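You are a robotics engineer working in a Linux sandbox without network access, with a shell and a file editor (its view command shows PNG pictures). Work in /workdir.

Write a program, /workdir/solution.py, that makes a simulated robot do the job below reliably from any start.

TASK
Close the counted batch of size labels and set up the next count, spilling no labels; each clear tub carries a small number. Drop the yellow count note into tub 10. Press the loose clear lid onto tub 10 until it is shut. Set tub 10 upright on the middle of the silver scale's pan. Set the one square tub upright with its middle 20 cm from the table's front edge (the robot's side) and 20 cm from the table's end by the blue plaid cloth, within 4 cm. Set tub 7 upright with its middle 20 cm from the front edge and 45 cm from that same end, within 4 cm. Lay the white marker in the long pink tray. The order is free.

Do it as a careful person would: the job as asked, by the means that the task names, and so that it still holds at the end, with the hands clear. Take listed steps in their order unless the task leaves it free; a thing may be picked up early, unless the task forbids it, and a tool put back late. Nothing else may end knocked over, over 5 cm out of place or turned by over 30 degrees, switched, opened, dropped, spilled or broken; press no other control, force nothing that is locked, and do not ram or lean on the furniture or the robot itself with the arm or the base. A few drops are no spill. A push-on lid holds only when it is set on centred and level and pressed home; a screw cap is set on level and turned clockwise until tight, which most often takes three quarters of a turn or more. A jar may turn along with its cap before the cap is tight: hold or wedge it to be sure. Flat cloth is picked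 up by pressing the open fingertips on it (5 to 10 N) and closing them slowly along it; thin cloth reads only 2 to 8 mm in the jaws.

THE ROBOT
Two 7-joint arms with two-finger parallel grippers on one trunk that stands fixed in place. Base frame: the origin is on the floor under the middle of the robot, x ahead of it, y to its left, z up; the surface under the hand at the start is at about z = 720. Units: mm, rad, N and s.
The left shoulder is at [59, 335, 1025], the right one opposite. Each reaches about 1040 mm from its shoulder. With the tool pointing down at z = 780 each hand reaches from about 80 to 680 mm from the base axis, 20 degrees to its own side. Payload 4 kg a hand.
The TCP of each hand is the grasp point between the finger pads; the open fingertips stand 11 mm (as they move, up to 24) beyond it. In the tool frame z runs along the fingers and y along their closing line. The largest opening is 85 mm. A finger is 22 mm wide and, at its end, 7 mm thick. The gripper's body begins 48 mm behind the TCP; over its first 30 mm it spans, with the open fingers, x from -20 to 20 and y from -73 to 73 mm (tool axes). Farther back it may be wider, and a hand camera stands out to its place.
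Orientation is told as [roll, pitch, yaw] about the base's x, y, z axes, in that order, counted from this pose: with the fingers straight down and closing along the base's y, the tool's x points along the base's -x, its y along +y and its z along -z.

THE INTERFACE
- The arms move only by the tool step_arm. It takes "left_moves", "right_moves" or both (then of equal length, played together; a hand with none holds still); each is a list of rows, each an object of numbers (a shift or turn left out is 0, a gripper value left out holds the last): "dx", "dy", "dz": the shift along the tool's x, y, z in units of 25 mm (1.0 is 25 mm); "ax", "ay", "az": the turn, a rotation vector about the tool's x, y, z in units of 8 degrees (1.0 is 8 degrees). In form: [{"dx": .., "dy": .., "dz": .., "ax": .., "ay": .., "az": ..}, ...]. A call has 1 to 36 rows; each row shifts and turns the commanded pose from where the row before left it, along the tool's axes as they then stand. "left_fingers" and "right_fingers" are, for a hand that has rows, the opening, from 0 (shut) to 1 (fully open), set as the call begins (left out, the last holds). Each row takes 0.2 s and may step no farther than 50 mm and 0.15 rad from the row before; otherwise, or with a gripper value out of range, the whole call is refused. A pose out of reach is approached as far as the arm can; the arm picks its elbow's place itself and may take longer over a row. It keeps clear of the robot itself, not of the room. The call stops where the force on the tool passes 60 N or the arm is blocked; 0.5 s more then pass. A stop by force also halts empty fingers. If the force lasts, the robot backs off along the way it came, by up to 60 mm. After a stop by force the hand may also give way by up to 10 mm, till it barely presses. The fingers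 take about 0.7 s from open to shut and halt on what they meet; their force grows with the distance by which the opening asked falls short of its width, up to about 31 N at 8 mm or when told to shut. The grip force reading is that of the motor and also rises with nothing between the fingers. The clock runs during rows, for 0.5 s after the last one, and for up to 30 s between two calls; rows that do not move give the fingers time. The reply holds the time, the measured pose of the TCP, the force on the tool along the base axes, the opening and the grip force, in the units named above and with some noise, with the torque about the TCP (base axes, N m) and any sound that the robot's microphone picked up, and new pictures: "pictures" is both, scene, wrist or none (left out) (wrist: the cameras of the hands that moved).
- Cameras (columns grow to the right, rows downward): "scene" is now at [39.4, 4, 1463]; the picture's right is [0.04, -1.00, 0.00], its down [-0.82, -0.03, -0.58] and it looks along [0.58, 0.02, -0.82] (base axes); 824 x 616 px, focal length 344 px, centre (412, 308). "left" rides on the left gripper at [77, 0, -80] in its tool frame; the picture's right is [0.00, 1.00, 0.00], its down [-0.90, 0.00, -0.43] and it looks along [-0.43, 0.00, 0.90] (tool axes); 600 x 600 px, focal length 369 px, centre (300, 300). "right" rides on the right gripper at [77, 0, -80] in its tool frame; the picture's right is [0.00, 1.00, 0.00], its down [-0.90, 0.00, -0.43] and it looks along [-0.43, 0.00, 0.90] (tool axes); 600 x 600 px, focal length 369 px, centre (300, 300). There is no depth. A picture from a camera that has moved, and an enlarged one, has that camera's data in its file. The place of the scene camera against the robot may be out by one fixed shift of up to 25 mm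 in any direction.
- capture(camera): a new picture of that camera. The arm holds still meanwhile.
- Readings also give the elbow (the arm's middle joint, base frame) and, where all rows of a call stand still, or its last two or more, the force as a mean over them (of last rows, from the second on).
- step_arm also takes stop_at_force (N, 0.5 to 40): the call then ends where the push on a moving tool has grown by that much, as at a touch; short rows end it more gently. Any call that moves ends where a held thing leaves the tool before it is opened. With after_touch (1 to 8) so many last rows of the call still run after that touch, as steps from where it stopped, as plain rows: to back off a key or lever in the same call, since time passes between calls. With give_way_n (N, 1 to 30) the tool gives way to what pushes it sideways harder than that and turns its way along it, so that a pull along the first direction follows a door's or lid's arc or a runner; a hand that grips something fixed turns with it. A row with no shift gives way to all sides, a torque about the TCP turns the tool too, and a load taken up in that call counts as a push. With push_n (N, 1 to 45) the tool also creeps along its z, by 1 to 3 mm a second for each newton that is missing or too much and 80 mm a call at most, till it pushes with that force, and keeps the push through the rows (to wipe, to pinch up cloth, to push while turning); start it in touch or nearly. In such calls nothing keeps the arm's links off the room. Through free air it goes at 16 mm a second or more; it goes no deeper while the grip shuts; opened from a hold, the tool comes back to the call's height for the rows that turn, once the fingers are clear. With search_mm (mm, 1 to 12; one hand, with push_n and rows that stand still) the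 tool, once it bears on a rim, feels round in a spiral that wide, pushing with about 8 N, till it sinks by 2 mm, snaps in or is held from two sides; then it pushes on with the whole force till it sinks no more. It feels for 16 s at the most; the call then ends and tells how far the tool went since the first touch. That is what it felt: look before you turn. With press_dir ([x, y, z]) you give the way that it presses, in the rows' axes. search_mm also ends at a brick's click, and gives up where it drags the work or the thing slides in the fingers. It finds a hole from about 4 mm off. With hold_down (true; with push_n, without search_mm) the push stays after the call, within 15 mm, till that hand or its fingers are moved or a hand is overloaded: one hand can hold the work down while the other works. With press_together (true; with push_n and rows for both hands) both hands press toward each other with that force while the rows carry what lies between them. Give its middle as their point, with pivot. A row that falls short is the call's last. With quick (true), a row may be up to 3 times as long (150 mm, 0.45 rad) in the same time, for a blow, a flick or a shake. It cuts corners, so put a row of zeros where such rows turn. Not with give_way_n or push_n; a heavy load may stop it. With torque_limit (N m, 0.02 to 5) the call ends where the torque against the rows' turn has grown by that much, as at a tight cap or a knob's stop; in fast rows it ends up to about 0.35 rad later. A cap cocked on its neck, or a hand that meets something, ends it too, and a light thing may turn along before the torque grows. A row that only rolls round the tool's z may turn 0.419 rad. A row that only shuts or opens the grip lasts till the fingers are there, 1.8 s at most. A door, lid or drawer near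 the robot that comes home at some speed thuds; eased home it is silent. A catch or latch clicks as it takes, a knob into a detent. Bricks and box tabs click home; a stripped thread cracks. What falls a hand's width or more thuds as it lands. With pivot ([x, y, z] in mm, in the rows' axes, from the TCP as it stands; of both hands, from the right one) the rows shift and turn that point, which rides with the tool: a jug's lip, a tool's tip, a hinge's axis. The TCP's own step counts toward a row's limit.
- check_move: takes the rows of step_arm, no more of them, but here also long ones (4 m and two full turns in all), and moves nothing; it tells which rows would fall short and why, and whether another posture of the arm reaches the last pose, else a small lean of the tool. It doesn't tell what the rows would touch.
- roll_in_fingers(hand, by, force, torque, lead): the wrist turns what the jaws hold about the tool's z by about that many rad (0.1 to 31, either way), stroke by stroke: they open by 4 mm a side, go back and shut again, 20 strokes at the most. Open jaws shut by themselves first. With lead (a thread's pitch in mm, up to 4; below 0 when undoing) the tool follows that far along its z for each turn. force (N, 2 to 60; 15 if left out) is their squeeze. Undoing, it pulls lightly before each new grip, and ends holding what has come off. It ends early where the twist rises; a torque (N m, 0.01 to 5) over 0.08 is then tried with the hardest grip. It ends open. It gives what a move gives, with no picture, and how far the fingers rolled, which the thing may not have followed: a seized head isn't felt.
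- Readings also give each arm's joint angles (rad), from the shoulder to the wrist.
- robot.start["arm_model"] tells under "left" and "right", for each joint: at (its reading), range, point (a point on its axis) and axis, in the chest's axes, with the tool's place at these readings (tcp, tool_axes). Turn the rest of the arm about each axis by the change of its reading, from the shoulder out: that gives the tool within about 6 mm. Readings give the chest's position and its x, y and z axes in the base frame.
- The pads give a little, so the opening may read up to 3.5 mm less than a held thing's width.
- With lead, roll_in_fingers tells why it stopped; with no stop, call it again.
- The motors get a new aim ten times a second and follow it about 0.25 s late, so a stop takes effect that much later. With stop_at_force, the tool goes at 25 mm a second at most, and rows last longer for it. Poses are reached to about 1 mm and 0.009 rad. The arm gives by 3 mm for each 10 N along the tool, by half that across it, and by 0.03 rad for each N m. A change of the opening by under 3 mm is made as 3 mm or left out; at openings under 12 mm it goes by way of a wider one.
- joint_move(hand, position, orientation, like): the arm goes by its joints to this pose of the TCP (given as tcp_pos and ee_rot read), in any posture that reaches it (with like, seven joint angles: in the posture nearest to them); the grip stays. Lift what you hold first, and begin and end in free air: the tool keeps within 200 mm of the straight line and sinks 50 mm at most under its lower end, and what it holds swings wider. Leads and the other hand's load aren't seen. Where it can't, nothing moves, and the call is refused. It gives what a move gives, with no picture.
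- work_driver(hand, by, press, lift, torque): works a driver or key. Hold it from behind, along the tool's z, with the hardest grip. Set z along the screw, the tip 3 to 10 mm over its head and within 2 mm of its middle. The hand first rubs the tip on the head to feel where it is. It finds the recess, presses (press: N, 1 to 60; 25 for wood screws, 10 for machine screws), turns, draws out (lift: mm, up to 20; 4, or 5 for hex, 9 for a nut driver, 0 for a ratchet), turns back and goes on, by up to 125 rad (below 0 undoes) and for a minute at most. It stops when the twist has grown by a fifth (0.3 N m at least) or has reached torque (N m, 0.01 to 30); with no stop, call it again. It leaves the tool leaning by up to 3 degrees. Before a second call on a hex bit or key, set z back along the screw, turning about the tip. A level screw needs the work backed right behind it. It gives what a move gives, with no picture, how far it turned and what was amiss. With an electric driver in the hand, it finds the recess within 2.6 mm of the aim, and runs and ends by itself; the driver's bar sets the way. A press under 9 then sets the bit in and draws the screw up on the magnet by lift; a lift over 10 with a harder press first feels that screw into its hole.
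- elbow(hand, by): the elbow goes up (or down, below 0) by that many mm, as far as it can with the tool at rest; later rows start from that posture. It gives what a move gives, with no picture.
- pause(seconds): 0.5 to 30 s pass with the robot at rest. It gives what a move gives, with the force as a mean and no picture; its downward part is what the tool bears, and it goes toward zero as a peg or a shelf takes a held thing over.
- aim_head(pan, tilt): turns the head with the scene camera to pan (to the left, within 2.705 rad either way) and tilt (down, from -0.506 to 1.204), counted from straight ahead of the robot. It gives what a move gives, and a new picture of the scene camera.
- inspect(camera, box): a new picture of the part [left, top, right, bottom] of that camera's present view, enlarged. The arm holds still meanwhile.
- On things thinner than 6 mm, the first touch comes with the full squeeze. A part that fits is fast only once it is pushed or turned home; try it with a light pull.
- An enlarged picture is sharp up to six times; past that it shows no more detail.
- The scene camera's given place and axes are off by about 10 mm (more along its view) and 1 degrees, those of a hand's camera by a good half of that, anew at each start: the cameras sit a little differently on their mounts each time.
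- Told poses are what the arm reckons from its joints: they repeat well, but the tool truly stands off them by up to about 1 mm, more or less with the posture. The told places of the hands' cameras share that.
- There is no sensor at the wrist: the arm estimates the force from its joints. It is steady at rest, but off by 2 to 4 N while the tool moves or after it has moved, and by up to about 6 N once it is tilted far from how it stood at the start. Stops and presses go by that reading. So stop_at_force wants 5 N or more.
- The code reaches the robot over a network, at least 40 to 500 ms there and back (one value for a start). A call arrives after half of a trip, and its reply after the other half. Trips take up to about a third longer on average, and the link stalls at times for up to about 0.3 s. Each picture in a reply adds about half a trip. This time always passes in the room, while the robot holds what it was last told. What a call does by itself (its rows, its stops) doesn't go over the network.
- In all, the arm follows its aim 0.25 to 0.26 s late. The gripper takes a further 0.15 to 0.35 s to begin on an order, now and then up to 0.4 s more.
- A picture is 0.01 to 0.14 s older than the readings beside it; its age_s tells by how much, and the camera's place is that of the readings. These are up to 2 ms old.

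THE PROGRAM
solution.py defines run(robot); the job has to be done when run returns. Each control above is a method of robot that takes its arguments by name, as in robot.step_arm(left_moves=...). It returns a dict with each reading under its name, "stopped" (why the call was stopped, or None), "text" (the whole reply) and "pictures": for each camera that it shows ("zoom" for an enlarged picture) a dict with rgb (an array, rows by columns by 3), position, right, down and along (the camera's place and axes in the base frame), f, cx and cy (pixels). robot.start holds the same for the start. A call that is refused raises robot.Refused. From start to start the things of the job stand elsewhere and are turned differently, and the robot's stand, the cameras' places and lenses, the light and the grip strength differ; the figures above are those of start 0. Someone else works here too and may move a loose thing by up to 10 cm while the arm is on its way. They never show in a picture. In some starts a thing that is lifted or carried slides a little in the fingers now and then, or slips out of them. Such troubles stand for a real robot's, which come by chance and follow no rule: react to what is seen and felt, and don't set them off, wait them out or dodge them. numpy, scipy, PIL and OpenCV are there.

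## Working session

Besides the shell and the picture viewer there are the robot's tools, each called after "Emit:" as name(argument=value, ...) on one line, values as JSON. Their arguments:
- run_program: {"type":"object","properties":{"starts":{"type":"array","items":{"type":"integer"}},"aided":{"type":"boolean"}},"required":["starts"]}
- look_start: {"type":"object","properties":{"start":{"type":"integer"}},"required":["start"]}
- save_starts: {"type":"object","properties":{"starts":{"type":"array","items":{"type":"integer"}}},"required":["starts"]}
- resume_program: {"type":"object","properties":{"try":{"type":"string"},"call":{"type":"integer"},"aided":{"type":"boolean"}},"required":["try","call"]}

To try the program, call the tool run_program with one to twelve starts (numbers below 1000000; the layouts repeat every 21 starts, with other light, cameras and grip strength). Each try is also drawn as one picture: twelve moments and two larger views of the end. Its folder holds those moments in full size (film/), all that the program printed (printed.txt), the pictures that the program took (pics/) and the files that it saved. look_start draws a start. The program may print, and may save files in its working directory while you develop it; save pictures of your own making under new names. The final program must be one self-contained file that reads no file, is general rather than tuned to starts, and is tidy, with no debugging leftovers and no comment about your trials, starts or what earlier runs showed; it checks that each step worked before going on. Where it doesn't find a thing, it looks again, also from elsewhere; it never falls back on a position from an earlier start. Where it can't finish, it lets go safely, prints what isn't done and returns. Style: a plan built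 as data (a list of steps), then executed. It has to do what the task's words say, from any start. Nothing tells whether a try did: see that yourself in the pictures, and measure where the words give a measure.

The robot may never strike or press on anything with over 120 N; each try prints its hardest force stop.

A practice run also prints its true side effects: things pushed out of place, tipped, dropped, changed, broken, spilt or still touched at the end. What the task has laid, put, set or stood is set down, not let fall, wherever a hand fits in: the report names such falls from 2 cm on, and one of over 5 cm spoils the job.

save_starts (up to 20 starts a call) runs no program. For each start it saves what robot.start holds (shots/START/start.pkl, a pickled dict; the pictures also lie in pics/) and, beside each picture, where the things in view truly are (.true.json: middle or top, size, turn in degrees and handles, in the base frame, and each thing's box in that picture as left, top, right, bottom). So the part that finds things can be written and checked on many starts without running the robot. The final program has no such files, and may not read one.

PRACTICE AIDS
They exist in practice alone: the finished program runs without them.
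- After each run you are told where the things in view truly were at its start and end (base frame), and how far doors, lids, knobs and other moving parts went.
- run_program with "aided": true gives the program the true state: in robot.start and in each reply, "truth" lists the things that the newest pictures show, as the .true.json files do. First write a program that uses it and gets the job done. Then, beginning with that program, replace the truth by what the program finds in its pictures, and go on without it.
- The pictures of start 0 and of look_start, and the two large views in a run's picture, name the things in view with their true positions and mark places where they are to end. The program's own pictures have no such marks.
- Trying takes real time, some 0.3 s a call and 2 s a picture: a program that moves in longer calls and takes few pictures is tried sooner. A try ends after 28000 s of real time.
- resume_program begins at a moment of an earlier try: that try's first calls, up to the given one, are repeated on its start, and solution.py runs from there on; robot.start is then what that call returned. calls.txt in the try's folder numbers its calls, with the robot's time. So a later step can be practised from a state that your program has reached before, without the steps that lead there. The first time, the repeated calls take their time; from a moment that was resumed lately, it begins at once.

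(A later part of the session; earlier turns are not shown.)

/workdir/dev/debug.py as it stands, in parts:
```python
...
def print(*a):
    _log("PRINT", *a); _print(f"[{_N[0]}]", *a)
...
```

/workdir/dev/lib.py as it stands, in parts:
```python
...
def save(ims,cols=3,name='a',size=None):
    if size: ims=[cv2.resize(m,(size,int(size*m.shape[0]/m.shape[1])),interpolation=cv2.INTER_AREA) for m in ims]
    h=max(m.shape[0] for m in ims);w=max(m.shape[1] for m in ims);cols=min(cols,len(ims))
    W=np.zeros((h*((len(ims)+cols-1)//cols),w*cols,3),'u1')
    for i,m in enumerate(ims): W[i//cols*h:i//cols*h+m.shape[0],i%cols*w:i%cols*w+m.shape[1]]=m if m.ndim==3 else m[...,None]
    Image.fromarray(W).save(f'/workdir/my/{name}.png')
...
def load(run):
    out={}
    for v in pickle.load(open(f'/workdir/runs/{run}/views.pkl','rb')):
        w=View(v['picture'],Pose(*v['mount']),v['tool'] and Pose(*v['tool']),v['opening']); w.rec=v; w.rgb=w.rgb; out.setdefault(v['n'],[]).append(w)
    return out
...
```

View /workdir/my/a.png

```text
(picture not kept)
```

```bash
cd /workdir && cat dev/p5*.py
```

```text
# ---------------------------------------------------------------- taking and setting down

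HOVER = 110.0
SLIDE = 22.0                # a thing may slide or sag this far down in the fingers
LID_WELL = 3.3              # the lid's sunken middle lies this far under its outline
HEAP = 25.0                 # the labels in a tub lie up to this high over the table


@dataclass
class Grip:
    hold: Pose              # the tool in the thing's frame
    opening: float          # with which the jaws come up to the thing
    widths: tuple           # what they read once they have it
    cost: float
    feel: bool = False      # the fingertips first feel for the surface under them


def wall_grips(shape, pose):
    """An open tub is pinched by the middle of a wall, best the one toward the robot.

    The fingertips stay over the labels, and the outer one meets the wall first."""
    for side, flip, lean in product(range(4), (90, -90), (0, -12, 12, -25, 25)):
        out = heading(90 * side)
        half = (shape.length, shape.width)[side % 2] / 2 - 5
        axes = turn(np.cross(Z, out), 11) @ turn(out, lean) @ down(90 * side + flip)
        depth = min(19.5, shape.height - HEAP - 11 * abs(axes[2, 0]))
        cost = abs(lean) / 15 + half / 40 + 3 * (pose.R @ out)[0]
        yield Grip(tips_at(half * out + depth * axes[:, 2], axes), 25, (3, 11), cost)


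def rim_grips(shape, pose):
    """The lid, and the tub under it, are pinched by the lid's raised rim, best a long side."""
    for side, flip in product(range(4), (90, -90)):
        half = (shape.length, shape.width)[side % 2] / 2 - 5
        hold = tips_at(half * heading(90 * side) - LID_WELL * Z, down(90 * side + flip))
        yield Grip(hold, 26, (8, 15), half / 3, feel=True)


def barrel_grips(shape, pose):
    """The marker is taken across its barrel, with the fingertips just clear of the table."""
    for flip, roll, lean in product((0, 180), (0, -8, 8, -15, 15), (0, -12, 12, -22, 22, -32, 32)):
        axes = turn(X, roll) @ turn(Y, lean) @ down(flip)
        lowest = abs(axes[2, :2]) @ (11, 19)
        tips = 8 * X + axes[:, 2] * (shape.height - lowest) / -axes[2, 2]
        yield Grip(tips_at(tips, axes), 24, (9.5, 17), abs(roll) / 7 + (lean / 18) ** 2, feel=True)


GRIPS = {TUB_7: wall_grips, SQUARE_TUB: wall_grips, LID: rim_grips, SHUT_TUB: rim_grips,
         MARKER: barrel_grips}


@dataclass
class Carry:
    hand: Hand
    grip: Grip
    way: list               # the thing's poses from over its place to over the goal
    goal: Pose


def ways_over(world, shape, goal):
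    """Ways for the thing, each as low as what stands in between allows, with their costs.

    It is best drawn toward the table's front first, out from among its neighbours."""
    start, underside = world.where[shape], shape.underside()
    front = -world.table.R[:, 0]
    pull = min(150.0, (goal.p - start.p) @ front)
    lowest = max(start.p[2] + 18, goal.p[2] + 10)
    for cost, via in [(2, [])] + [(0, [start.shifted(pull * front)])] * int(pull > 30):
        for z in np.arange(lowest, lowest + 100, 4):
            way = [level(at_height(pose.p, z), pose.yaw) for pose in (start, *via, goal)]
            swept = np.array([pose.apply(underside) for pose in spaced(way, 12, 8)])
            if world.room(swept - (SLIDE - 8) * Z, [shape]) > 8:
                yield cost + (z - lowest) / 8 + abs(wrap(goal.yaw - start.yaw)) / 90, way
                break


def plan_carry(world, shape, goals):
    """The easiest hand, grip, way and goal, such that the arm reaches and the hand hits nothing.

    A grip that has been tried twice gives way to others."""
    start = world.where[shape]
    ways = [(cost + rank / 3, way, goal) for rank, goal in enumerate(goals)
            for cost, way in ways_over(world, shape, goal)]
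    options = []
    for hand, (number, grip) in product(world.hands, enumerate(GRIPS[shape](shape, start))):
        approach = [(start @ grip.hold).backed(HOVER), start @ grip.hold]
        room = world.hand_room(approach, grip.opening, [shape, *world.under(shape, start)])
        if room > 1 and hand.reaches(approach):
            choice = shape, hand, number
            drawbacks = max(0.0, 12 - room) / 3 + 4 * max(0, world.grips_tried.count(choice) - 1)
            for cost, way, goal in ways:
                stretch = sum(norm((pose @ grip.hold).p - hand.shoulder) for pose in (start, goal))
                twist = abs(wrap(approach[1].facing - hand.rest.facing))
                cost += grip.cost + stretch / 400 + twist / 300 + drawbacks
                options.append((cost, choice, Carry(hand, grip, way, goal)))
    options.sort(key=lambda option: option[0])
    for least_room, (_, choice, plan) in product((8, 1), options):
        route = [pose @ plan.grip.hold for pose in (start, *plan.way, plan.goal)]
        route = [route[0].backed(HOVER), *route, route[-1].backed(60)]
        apart_from = [shape, *world.under(shape, plan.goal)]
        if (world.hand_room(route[2:], plan.grip.opening, apart_from) > least_room
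                and plan.hand.reaches(route)):
            world.grips_tried.append(choice)
            return plan
    raise Blocked(f"no hand can bring {shape.name} to its place")


def fetch(world, shape, plan):
    """Takes the thing and carries it along the way; gives the tool's pose in the thing's frame."""
    hand, grip = world.use(plan.hand), plan.grip
    hand.travel((world.where[shape] @ grip.hold).backed(HOVER), grip.opening)
    pose = world.confirm(shape, hand)
    grasp = pose @ grip.hold
    hand.move(grasp.backed(35))
    if grip.feel:
        hand.feel(grasp)
        hand.move(hand.pose.shifted(0.7 * Z))
    else:
        hand.move(grasp, stride=10, stop_at_force=8)
    hold = pose.inverse() @ hand.pose
    hand.step([{}], grip.widths[1])
    if not grip.widths[0] < hand.grip(0) < grip.widths[1]:
        raise Trouble(f"the jaws read {hand.opening:.1f} mm on {shape.name}")
    hand.taken_at, world.carried = hand.pose, (shape, hold)
    hand.move(level(at_height(pose.p, plan.way[0].p[2]), pose.yaw) @ hold, stride=8)
    hand.move(*(pose @ hold for pose in plan.way[1:]), stride=20)
    if not grip.widths[0] < hand.opening < grip.widths[1]:
        hand.taken_at = None
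        raise Trouble(f"{shape.name} is no longer in the jaws")
    return hold


def release(world, pose, opening):
    """Opens the fingers; the thing is expected in this pose."""
    hand, (shape, _) = world.working, world.carried
    hand.taken_at = world.carried = None
    world.note_place(shape, pose)
    hand.grip(opening)


def see_to_rest(world, shape):
    """Leaves tub 10, or the lid on it, only once it stands still and clear of the fingers.

    As the labels give way under the note, the light tub may slide whenever it has been touched.
    The fingers stay in its way to stop it, then ease off from it to see whether it stays."""
    hand, pose = world.working, world.where[shape]
    clear = pose.inverse() @ hand.pose
    for _ in range(6):
        views, at_rest = hand.wait_for_rest()
        seen, share = match_around(shape, views, pose, in_sight=0.35)
        if share > 0.4 and max(np.divide(seen.gap(pose), (2.5, 2))) > 1:
            pose = world.note_place(shape, seen)
            now = pose.inverse() @ hand.pose
            turned = now.toward(clear, 10 / max(now.gap(clear)[1], 10))
            hand.move(pose @ Pose(now.p + np.clip(clear.p - now.p, -8, 8), turned.R), stride=3)
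        elif at_rest:
            break
    hand.move(hand.pose.shifted(40 * Z), stride=10)
    return pose


def release_rim(world, pose):
    """Lets go of the lid's rim, with one fingertip kept just over the floor of its well."""
    hand, (shape, _) = world.working, world.carried
    release(world, pose, 24)
    hand.lower(hand.pose.shifted(-4 * Z), early=4)
    hand.ease_off()
    see_to_rest(world, shape)


def transfer(world, shape, goals, onto=None):
    """Brings a thing, just seen, to the easiest of these poses that is free."""
    goals = [goal for goal in goals if set(world.under(shape, goal)) <= {onto}]
    if not goals:
        raise Blocked(f"the place for {shape.name} is taken")
    plan = plan_carry(world, shape, goals)
    landing = plan.goal @ fetch(world, shape, plan)
    if plan.hand.lower(landing.shifted(Z), early=4) > SLIDE:
        raise Trouble(f"{shape.name} met something on its way down")
    if shape is SHUT_TUB:
        release_rim(world, plan.goal)
    else:
        release(world, plan.goal, 19 if shape is MARKER else plan.grip.opening)
        plan.hand.move(plan.hand.pose.backed(30), stride=10)


def stands_at(pose, point, mm):
    return norm((pose.p - point)[:2]) < mm and abs(pose.p[2] - point[2]) < 6 and pose.tilt < 4


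# ---------------------------------------------------------------- the note

NOTE_INSET = 6.0            # the note's middle lies this far inside the table's end to be pinched


def note_pinch(world, hand, table, point):
    """The way in to pinch the note where it overhangs the table's end; None if out of reach."""
    out = world.side * table.R[:, 1]
    for skew in (0, 8, 16):
        axes = turn(Z, skew * world.side) @ turn(np.cross(Z, out), 62) @ down(table.yaw + 180)
        beyond = 3 + skew / 5 - (point - table.p) @ out
        pinch = tips_at(at_height(point + beyond * out, TABLE_Z + 2), axes)
        route = [pinch.backed(40).shifted(70 * Z), pinch.backed(40), pinch]
        if hand.reaches(route):
            return route
    return None


def slide_note(world, hand):
    """Slides the note under shut fingertips until it overhangs the table's end."""
    note, table = world.where[NOTE], world.table
    yaws = sorted(range(45, 240, 15), key=lambda yaw: abs(yaw - 180))
    for spin, from_front, yaw in product((0, 90, -90, 180), (100, 140, 180, 220, 60), yaws):
        goal = level(world.on_table(from_front, NOTE_INSET, NOTE.height),
                     note.yaw + wrap(table.yaw - note.yaw, 90) + spin)
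        axes = down(table.yaw + yaw * world.side)
        end = tips_at(world.on_table(from_front, NOTE_INSET + 8), axes)
        route = [(note @ goal.inverse() @ end).backed(HOVER), note @ goal.inverse() @ end, end]
        if (world.hand_room(route, 0) > 5 and hand.reaches(route)
                and note_pinch(world, hand, table, goal.p)):
            break
    else:
        raise Blocked("the note has no free way to the table's end")
    hand.travel(route[0], 0)
    start = world.confirm(NOTE, hand) @ goal.inverse() @ end
    hand.move(start.backed(15))
    hand.feel(start)
    world.where[NOTE] = goal
    hand.follow([Pose(at_height(end.p, hand.pose.p[2]), end.R)], 15, push_n=4)
    hand.follow([hand.pose.backed(30)], 10)


def take_note(world, hand):
    for _ in range(3):
        note = world.locate(NOTE, hand)
        table = fit(world.corner, [world.last_view], world.table)
        inset = world.side * (table.p - note.p) @ table.R[:, 1]
        route = note_pinch(world, hand, table, note.p)
        if inset < NOTE_INSET + 4 and abs(wrap(note.yaw - table.yaw, 90)) < 15 and route:
            break
        slide_note(world, hand)
    else:
        raise Trouble("the note does not slide to the table's end")
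    hand.travel(route[0].shifted(60 * Z), 30)
    hand.move(*route[:2])
    hand.move(route[2], stride=10, stop_at_force=8)
    width = hand.grip(0)
    if not 0.5 < width < 5:
        raise Trouble(f"the jaws read {width:.1f} mm on the note")
    inward = -world.side * table.R[:, 1]
    hand.taken_at = route[2].shifted(100 * inward + 15 * Z)
    world.carried = (NOTE, note.inverse() @ hand.pose)
    hand.move(route[2].shifted(15 * Z), stride=10)
    hand.move(route[2].shifted(100 * inward + 60 * Z), stride=20)
    hand.move(Pose(note.p + 130 * (inward + Z), down(table.yaw + 180)), stride=25)


def way_to_drop(hand, tub):
    """From where the hand is to over the tub, aslant down to near the labels, and upright there.

    Let go like that, the note falls flat onto the labels instead of cutting in between them."""
    ways = []
    for end, flip in product((tub, tub @ HALF_TURN), (90, -90)):
        drop = end @ tips_at((8, 0, -8.5), turn(Y, 39) @ down(flip))
        inside = end @ tips_at(-15 * Z, down(flip) @ turn(Y, 22))
        over = end @ tips_at(76 * Z, down(flip))
        ways.append([hand.pose, over, drop.shifted(55 * Z), drop, inside])
    ways.sort(key=lambda way: way[0].gap(way[1])[1])
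    return max(ways, key=lambda way: min(hand.arm.margin(way), 0.25))


def drop_note(world):
    hand = world.hands[int(world.side < 0)]
    tub = world.locate(TUB_10, hand)
    take_note(world, hand)
    hand.move(way_to_drop(hand, tub)[1], stride=25)
    if not world.is_still_there(TUB_10, hand):
        world.locate(TUB_10, hand)
    tub = world.where[TUB_10]
    _, *approach, drop, inside = way_to_drop(hand, tub)
    hand.move(*approach, stride=25)
    hand.move(drop, stride=10, stop_at_force=8)
    if hand.opening < 0.5:
        hand.taken_at = None
        raise Trouble("the note is no longer in the jaws")
    release(world, standing(NOTE, tub), 18)
    hand.move(inside, stride=10)
    see_to_rest(world, TUB_10)


def note_is_in_tub(world):
    """The note left the fingers over tub 10, and shows in there or else nowhere beside it."""
    tub, note = world.where.get(TUB_10), world.where.get(NOTE)
    if not world.note_dropped and tub and note and TUB_10.distance(tub, note.p) < 0:
        tub = world.locate(TUB_10)
        floor = tub.apply(grid(np.arange(-70, 70), np.arange(-45, 45), -35))
        if np.sum(world.last_view.sample(yellow, floor) > NOTE_YELLOW) < 60:
            for note in world.candidates(NOTE, world.survey()):
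                if TUB_10.distance(tub, note.p) > 0 and world.examine(NOTE, note, None, False):
                    world.where[NOTE] = note
                    return False
        world.note_dropped = True
        del world.where[NOTE]
    return world.note_dropped


# ---------------------------------------------------------------- the lid

def lid_seats(tub):
    seat = level(at_height(tub.p, TABLE_Z + LID_ON_TUB), tub.yaw)
    return [seat, seat @ HALF_TURN]


def lid_has_snapped(world):
    return "snap" in world.link.heard


def sight_seat(world, hand, hold, seat):
    """From a look that shows both the held lid and the tub's rim: the lid's seat, and its hold.

    The lid is held up and aside, so that its own rim does not cover the tub's."""
    by_long_side = abs(hold.p[1]) > abs(hold.p[0])
    aside = (23 if by_long_side else -35) * hold.R[:, 0] + 22 * heading(bearing(hold.p))
    for height in (45, 50, 55):
        hand.move(seat @ hold.shifted(aside + height * Z), stride=15)
        views = [hand.look()]
        lid = fit(LID, views, hand.pose @ hold.inverse())
        tub, share = match_around(TUB_10, views, world.where[TUB_10], in_sight=0.45)
        if support(LID, views, lid)[0] < 0.6:
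            raise Trouble("the lid has shifted in the fingers")
        if share > 0.6:
            world.where[TUB_10] = tub
            expected, seat = seat, min(lid_seats(tub), key=lambda pose: pose.gap(lid)[1])
            if max(np.divide(seat.gap(expected), (8, 5))) < 1:
                return seat, lid.inverse() @ hand.pose
    raise Trouble("tub 10 does not show under the lid where it was")


def set_lid_on(world):
    plan = plan_carry(world, LID, lid_seats(world.where[TUB_10]))
    hand = plan.hand
    seat, hold = sight_seat(world, hand, fetch(world, LID, plan), plan.goal)
    landing = seat @ hold
    hand.move(landing.shifted(25 * Z), landing.shifted(10 * Z), stride=10)
    hand.settle(landing.shifted(10 * Z))
    hand.lower(landing.shifted(Z), early=3)
    world.lid_is_on = True
    release_rim(world, seat)


def upright_over(hand, point):
    """A pose within reach that has the fingertips straight down at the point."""
    poses = [tips_at(point, down(hand.pose.facing + yaw)) for yaw in (0, 45, -45, 90, -90, 180)]
    return max(poses, key=lambda pose: hand.reaches([pose]))


def press_lid(world):
    """Presses the middle of the lid till it is heard to snap."""
    lid = world.where[LID]
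    hand = world.use(world.hand_for(lid.p))
    press = upright_over(hand, lid.p - LID_WELL * Z)
    hand.travel(press.backed(HOVER), 0)
    world.confirm(LID, hand)
    hand.move(press.backed(15))
    hand.feel(press)
    for force in (15, 30, 38):
        hand.step([{}] * 5, push_n=force)
        if lid_has_snapped(world):
            break
    hand.step([{}] * 5, push_n=6)
    hand.ease_off()
    lid = see_to_rest(world, LID)
    if not lid_has_snapped(world):
        world.lid_is_on = False
        world.note_place(TUB_10, standing(TUB_10, lid))
        raise Trouble("the lid did not snap")
    world.where[SHUT_TUB] = standing(SHUT_TUB, lid)
    del world.where[LID], world.where[TUB_10]


def find_lid(world):
    """A lid that was lost on its way may lean on tub 10; the tub is then drawn from under it."""
    try:
        return world.locate(LID)
    except Blocked:
        if LID not in world.known_at or norm(world.where[LID].p - world.where[TUB_10].p) > 160:
            raise
    tub, hand = world.locate(TUB_10), world.working
    away = heading(bearing(tub.p - world.known_at[LID]))
    reach = min((55, 28) / (abs(away @ tub.R[:, :2]) + 1e-9))
    inside = upright_over(hand, tub.p + reach * away - 15 * Z)
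    hand.travel(inside.backed(HOVER), 0)
    hand.move(inside.backed(50))
    hand.move(inside, inside.shifted(95 * away), stride=10, stop_at_force=8)
    world.note_place(TUB_10, tub.shifted(80 * away))
    hand.rise()
    return world.locate(LID)


def shut_tub(world):
    lid = find_lid(world)
    if not (world.lid_is_on or lid_has_snapped(world)):
        if lid.p[2] < TABLE_Z + 30:
            world.locate(TUB_10)
        set_lid_on(world)
        lid = world.locate(LID)
    if abs(lid.p[2] - TABLE_Z - LID_ON_TUB) > 6 or lid.tilt > 4:
        world.lid_is_on = False
        raise Trouble("the lid does not lie level on the tub's rim")
    press_lid(world)


def tub_is_shut(world):
    return SHUT_TUB in world.where


# ---------------------------------------------------------------- the other steps

def pan_middle(world):
    return world.where[SCALE].apply([-18, 0, SHUT_TUB.height])


def weigh_tub(world):
    goals = [level(pan_middle(world), world.where[SCALE].yaw + yaw) for yaw in (0, 180, 90, 270)]
    transfer(world, SHUT_TUB, goals, SCALE)


def tub_is_on_scale(world):
    world.locate(SCALE)
    return stands_at(world.locate(SHUT_TUB), pan_middle(world), 10)


def set_tub(world, shape, from_front, from_end):
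    point = world.on_table(from_front, from_end, shape.height)
    transfer(world, shape, [level(point, world.where[shape].yaw + yaw) for yaw in (0, 30, -30)])


def tub_is_set(world, shape, from_front, from_end):
    return stands_at(world.locate(shape), world.on_table(from_front, from_end, shape.height), 18)


def lay_marker(world):
    tray = world.where[TRAY]
    places = [level((along, 0, MARKER_IN_TRAY - TRAY.height), yaw)
              for along in (0, 40, -40, 80, -80) for yaw in (0, 180)]
    goals = [tray @ place @ level((-MARKER.beyond[0] / 2, 0, 0), 0) for place in places]
    transfer(world, MARKER, goals, TRAY)


def marker_is_in_tray(world):
    tray = world.locate(TRAY)
    marker = tray.inverse() @ world.locate(MARKER)
    return bool(np.all(abs(marker.apply([[-52, 0, 0], [77, 0, 0]])[:, :2]) < (205, 13)))


# ---------------------------------------------------------------- the plan

@dataclass
class Step:
    words: str
    act: object
    check: object           # looks, and tells whether the step's aim holds
    arguments: tuple = ()
    needs: object = None    # the act of a step that has to be done before


PLAN = [
    Step("lay the marker in the tray", lay_marker, marker_is_in_tray),
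    Step("drop the note into tub 10", drop_note, note_is_in_tub),
    Step("press the lid onto tub 10", shut_tub, tub_is_shut, needs=drop_note),
    Step("set tub 10 on the scale", weigh_tub, tub_is_on_scale, needs=shut_tub),
    Step("set the square tub in its place", set_tub, tub_is_set, (SQUARE_TUB, 200, 200)),
    Step("set tub 7 in its place", set_tub, tub_is_set, (TUB_7, 200, 450)),
]
TRIES = 4                   # at one step, before the next is taken up
ROUNDS = 3                  # through the plan; the last one finds nothing left to do


def recover(world, words, trouble):
    print(f"{words}: {trouble}")
    try:
        world.let_go()
    except world.troubles as further:
        print(f"{words}: {further}")


def perform(world, step):
    """Looks whether the step's aim holds and acts till it does; tells whether it holds."""
    for tries_left in range(TRIES, -1, -1):
        try:
            if step.check(world, *step.arguments):
                return True
            if tries_left:
                world.acts += 1
                step.act(world, *step.arguments)
        except world.troubles as trouble:
            recover(world, step.words, trouble)
            if isinstance(trouble, Blocked):
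                break
    return False


def work_through(world):
    """Goes through the plan until a round needs no act; gives the steps that are not done."""
    for _ in range(ROUNDS):
        undone, acts_before = [], world.acts
        for step in PLAN:
            if step.needs in [other.act for other in undone] or not perform(world, step):
                undone.append(step)
        if world.acts == acts_before:
            break
    return undone


def run(robot):
    world = World(robot)
    stock = Step("look over the table", World.take_stock, World.has_stock)
    undone = work_through(world) if perform(world, stock) else PLAN
    perform(world, Step("take the hands away", World.park, World.is_parked))
    for step in undone:
        print(f"Not done: {step.words}.")
    if not undone:
        print("All steps are done.")
```

```bash
cd /workdir && python3 - <<'E'
import glob, json, numpy as np
from PIL import Image, ImageDraw
def proj(j,p):
    d=np.array(p)-np.array(j['position']); z=d@np.array(j['along'])
    return j['cx']+j['f']*(d@np.array(j['right']))/z, j['cy']+j['f']*(d@np.array(j['down']))/z, z
print(open('runs/095_start63003/pics/360_left.json').read())
for r,ns in (('runs/095_start63003',['360_left','363_right','375_left','378_left']),('runs/095_start63019',['374_left','377_right','389_left','392_left'])):
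    for n in ns:
        j=json.load(open(f'{r}/pics/{n}.json')); print(r,n,{k:np.round(v,2).tolist() for k,v in j.items() if k in('position','along')})
o=Image.new('RGB',(1800,1200))
k=0
for r,ns in (('runs/095_start63003',['360_left','375_left','378_left']),('runs/095_start63019',['374_left','389_left','392_left'])):
    for n in ns:
        m=Image.open(f'{r}/pics/{n}.png').convert('RGB'); ImageDraw.Draw(m).text((4,4),n,fill=(255,255,0))
        o.paste(m,((k%3)*600,(k//3)*600)); k+=1
o.save('my/a.png')
print(Image.open('runs/095_start63003/film/11_725s.png').size)
E
```

```text
{"position": [479.5, 99.0, 990.8], "right": [-0.9846, 0.1745, -0.0018], "down": [0.1713, 0.9687, 0.1798], "along": [0.0331, 0.1767, -0.9837], "f": 368.7, "cx": 300.0, "cy": 300.0, "age_s": 0.053}
runs/095_start63003 360_left {'position': [479.5, 99.0, 990.8], 'along': [0.03, 0.18, -0.98]}
runs/095_start63003 363_right {'position': [576.0, -185.9, 1063.7], 'along': [-0.18, -0.0, -0.98]}
runs/095_start63003 375_left {'position': [482.0, 349.0, 1019.8], 'along': [0.04, 0.18, -0.98]}
runs/095_start63003 378_left {'position': [480.7, 101.3, 992.0], 'along': [0.03, 0.17, -0.98]}
runs/095_start63019 374_left {'position': [531.8, 99.9, 992.5], 'along': [0.03, 0.17, -0.98]}
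runs/095_start63019 377_right {'position': [626.9, -187.5, 1063.3], 'along': [-0.18, -0.01, -0.98]}
runs/095_start63019 389_left {'position': [533.7, 349.1, 1021.0], 'along': [0.03, 0.18, -0.98]}
runs/095_start63019 392_left {'position': [532.4, 98.1, 992.8], 'along': [0.03, 0.17, -0.98]}
(640, 400)
```

View /workdir/my/a.png

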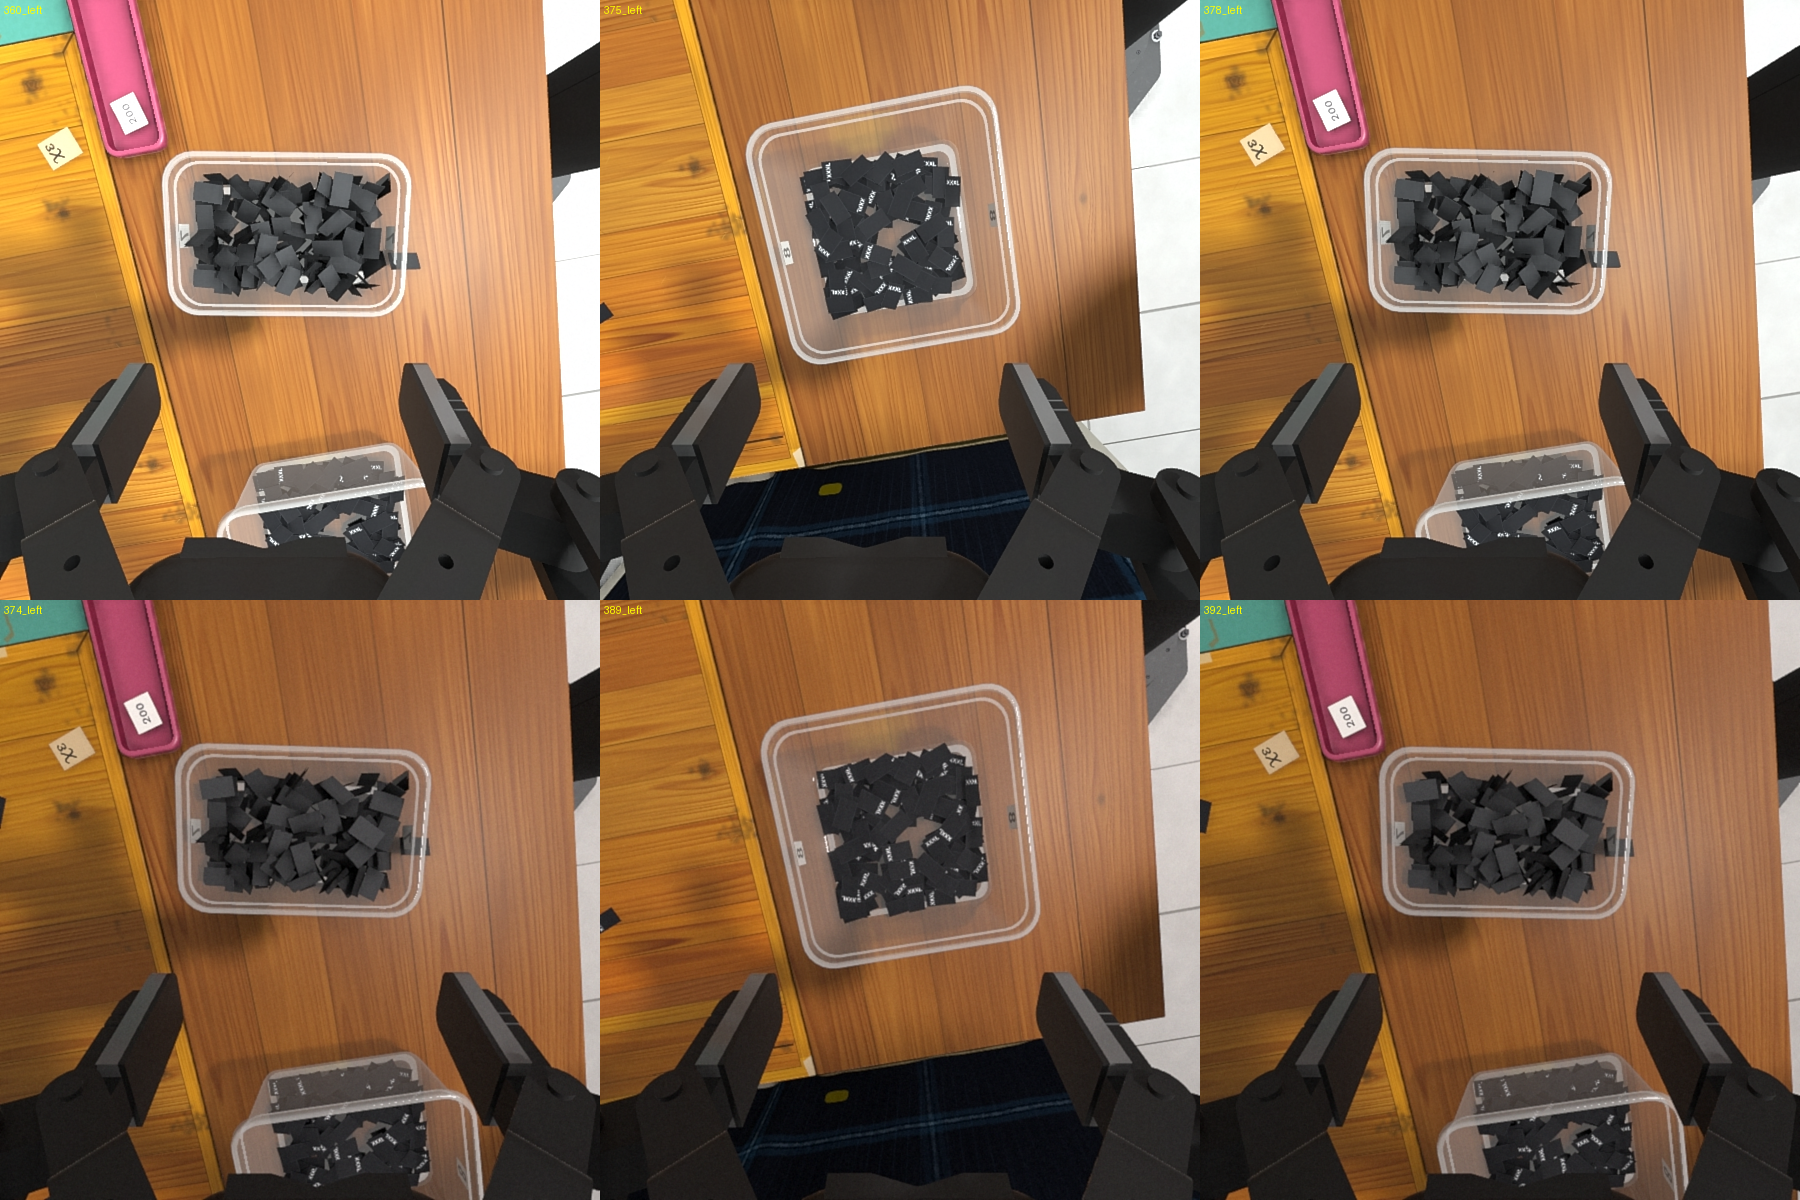

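```bash
cd /workdir && python3 - <<'E'
import glob
from PIL import Image, ImageDraw
runs=[r for r in sorted(glob.glob('runs/*')) if int(r[5:8])>=70]
out=[]
for r in runs:
    try: t=open(r+'/printed.txt').read()
    except: continue
    if 'All steps are done' not in t: continue
    fs=sorted(f for f in glob.glob(r+'/pics/*.png') if 'left' in f[-10:] or 'right' in f[-10:])
    if len(fs)<3: continue
    out.append((r,fs[-1]))
print(len(out))
S=280;C=8
out=out[-48:]
o=Image.new('RGB',(S*C,int(S*.8)*((len(out)+C-1)//C)))
for i,(r,f) in enumerate(out):
    m=Image.open(f).convert('RGB').crop((120,95,470,375)).resize((S,int(S*.8))); ImageDraw.Draw(m).text((4,4),r[5:],fill=(255,255,0)); o.paste(m,((i%C)*S,(i//C)*int(S*.8)))
o.save('my/a.png')
E
grep -n "TUB_7\|SQUARE_TUB =\|TUB_10 =" -A2 dev/p2_vision.py | head -40; cat dev/xr.sh dev/xw.sh dev/build.sh
```

```text
33
330:TUB_10 = Shape("tub 10", 158.6, 106.8, 20.5, 56.5, pale, band=4.5, number="10")
331:TUB_7 = Shape("tub 7", 158.4, 105.3, 20.5, 42.4, pale, band=4.5, number="7")
332:SQUARE_TUB = Shape("the square tub", 158.7, 158.7, 20.5, 71.2, pale, band=4.5, sure=0.64, blur=1.3)
333-SHUT_TUB = replace(LID, name="tub 10 with its lid", height=58, sure=0.5, in_sight=0.5)
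334-SCALE = Shape("the scale", 219.5, 169, 20, 17.5, grey, sure=0.6, blur=2.0)
--
398:    if shape in (SQUARE_TUB, TUB_7):
399-        return pose if has_whole_rim(shape, views, pose) else None
400-    return pose
#!/bin/sh
# xr.sh exp.py run : parts + debug + world restored from that run's log (for resume); exp defines exp(w)
cd /workdir; python3 - $2 > /tmp/model.py <<'PY'
import pickle,sys,re,numpy as np
run=sys.argv[1]; n=int(run.split('start')[1])%21
s=pickle.load(open(f'shots/{n}/start.pkl','rb'))
def L(x): return {k:L(v) for k,v in x.items()} if isinstance(x,dict) else np.asarray(x).tolist()
print("_MODEL =",L({k:s[k] for k in ('arm_model','chest position','chest axes')}))
log=open(f'runs/{run}/log.txt').read()
num=lambda t:[float(x) for x in t.split()]
print('_MOUNTS =',[(num(m[1]),num(m[2])) for m in re.finditer(r'mount \w+ \[(.*?)\] \[(.*?)\]',log)][:2])
m=re.search(r'table \[(.*?)\] (\S+)',log); print('_TABLE =',(num(m[1]),float(m[2])))
print('_WHERE =',{m[1]:(num(m[2]),float(m[3])) for m in re.finditer(r'survey (.*?) \[(.*?)\] (\S+)',log)})
print('''
def _run(robot):
    robot.start.update(_MODEL); w=World(robot)
    if 'left_tcp_pos' not in robot.start: w.link('pause',seconds=0.5)
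    for h,(p,r) in zip(w.hands,_MOUNTS): h.mount=Pose(np.array(p),cv2.Rodrigues(np.radians(r))[0])
    w.table=level(*_TABLE); w.corner=TableCorner("the table", 280, -450, 0, 0, wooden)
    for s in THINGS:
        if s.name in _WHERE: w.where[s]=level(*_WHERE[s.name])
    exp(w)
def hide(w):
    h=w.working; h.rise(); h.swing(Pose(np.array([200,700*h.sign,1040.]),down(90*h.sign))); w.link('aim_head',pan=2.6,tilt=-0.5)
''')
PY
cat dev/p[0-9]_*.py dev/debug.py /tmp/model.py $1 > solution.py
#!/bin/sh
# xw.sh layout [extra.py]: whole debug program, for resume from any try
cd /workdir; python3 - $1 > /tmp/model.py <<'PY'
import pickle,sys,numpy as np
s=pickle.load(open(f'shots/{sys.argv[1]}/start.pkl','rb'))
def L(x): return {k:L(v) for k,v in x.items()} if isinstance(x,dict) else np.asarray(x).tolist()
print("_MODEL =",L({k:s[k] for k in ('arm_model','chest position','chest axes')}))
print('''
_whole=_run
def _run(robot):
    robot.start.update(_MODEL)
    if 'left_tcp_pos' not in robot.start: robot.start.update(robot.pause(seconds=0.5))
    _whole(robot)
''')
PY
cat dev/p[0-9]_*.py dev/debug.py /tmp/model.py $2 > solution.py
#!/bin/sh
# build.sh [extra files...]: parts + extras -> solution.py
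cd /workdir; cat dev/p[0-9]_*.py "$@" > solution.py; python3 -m pyflakes solution.py 2>/dev/null | head; python3 -c "import ast;ast.parse(open('solution.py').read())"; wc -l solution.py
```

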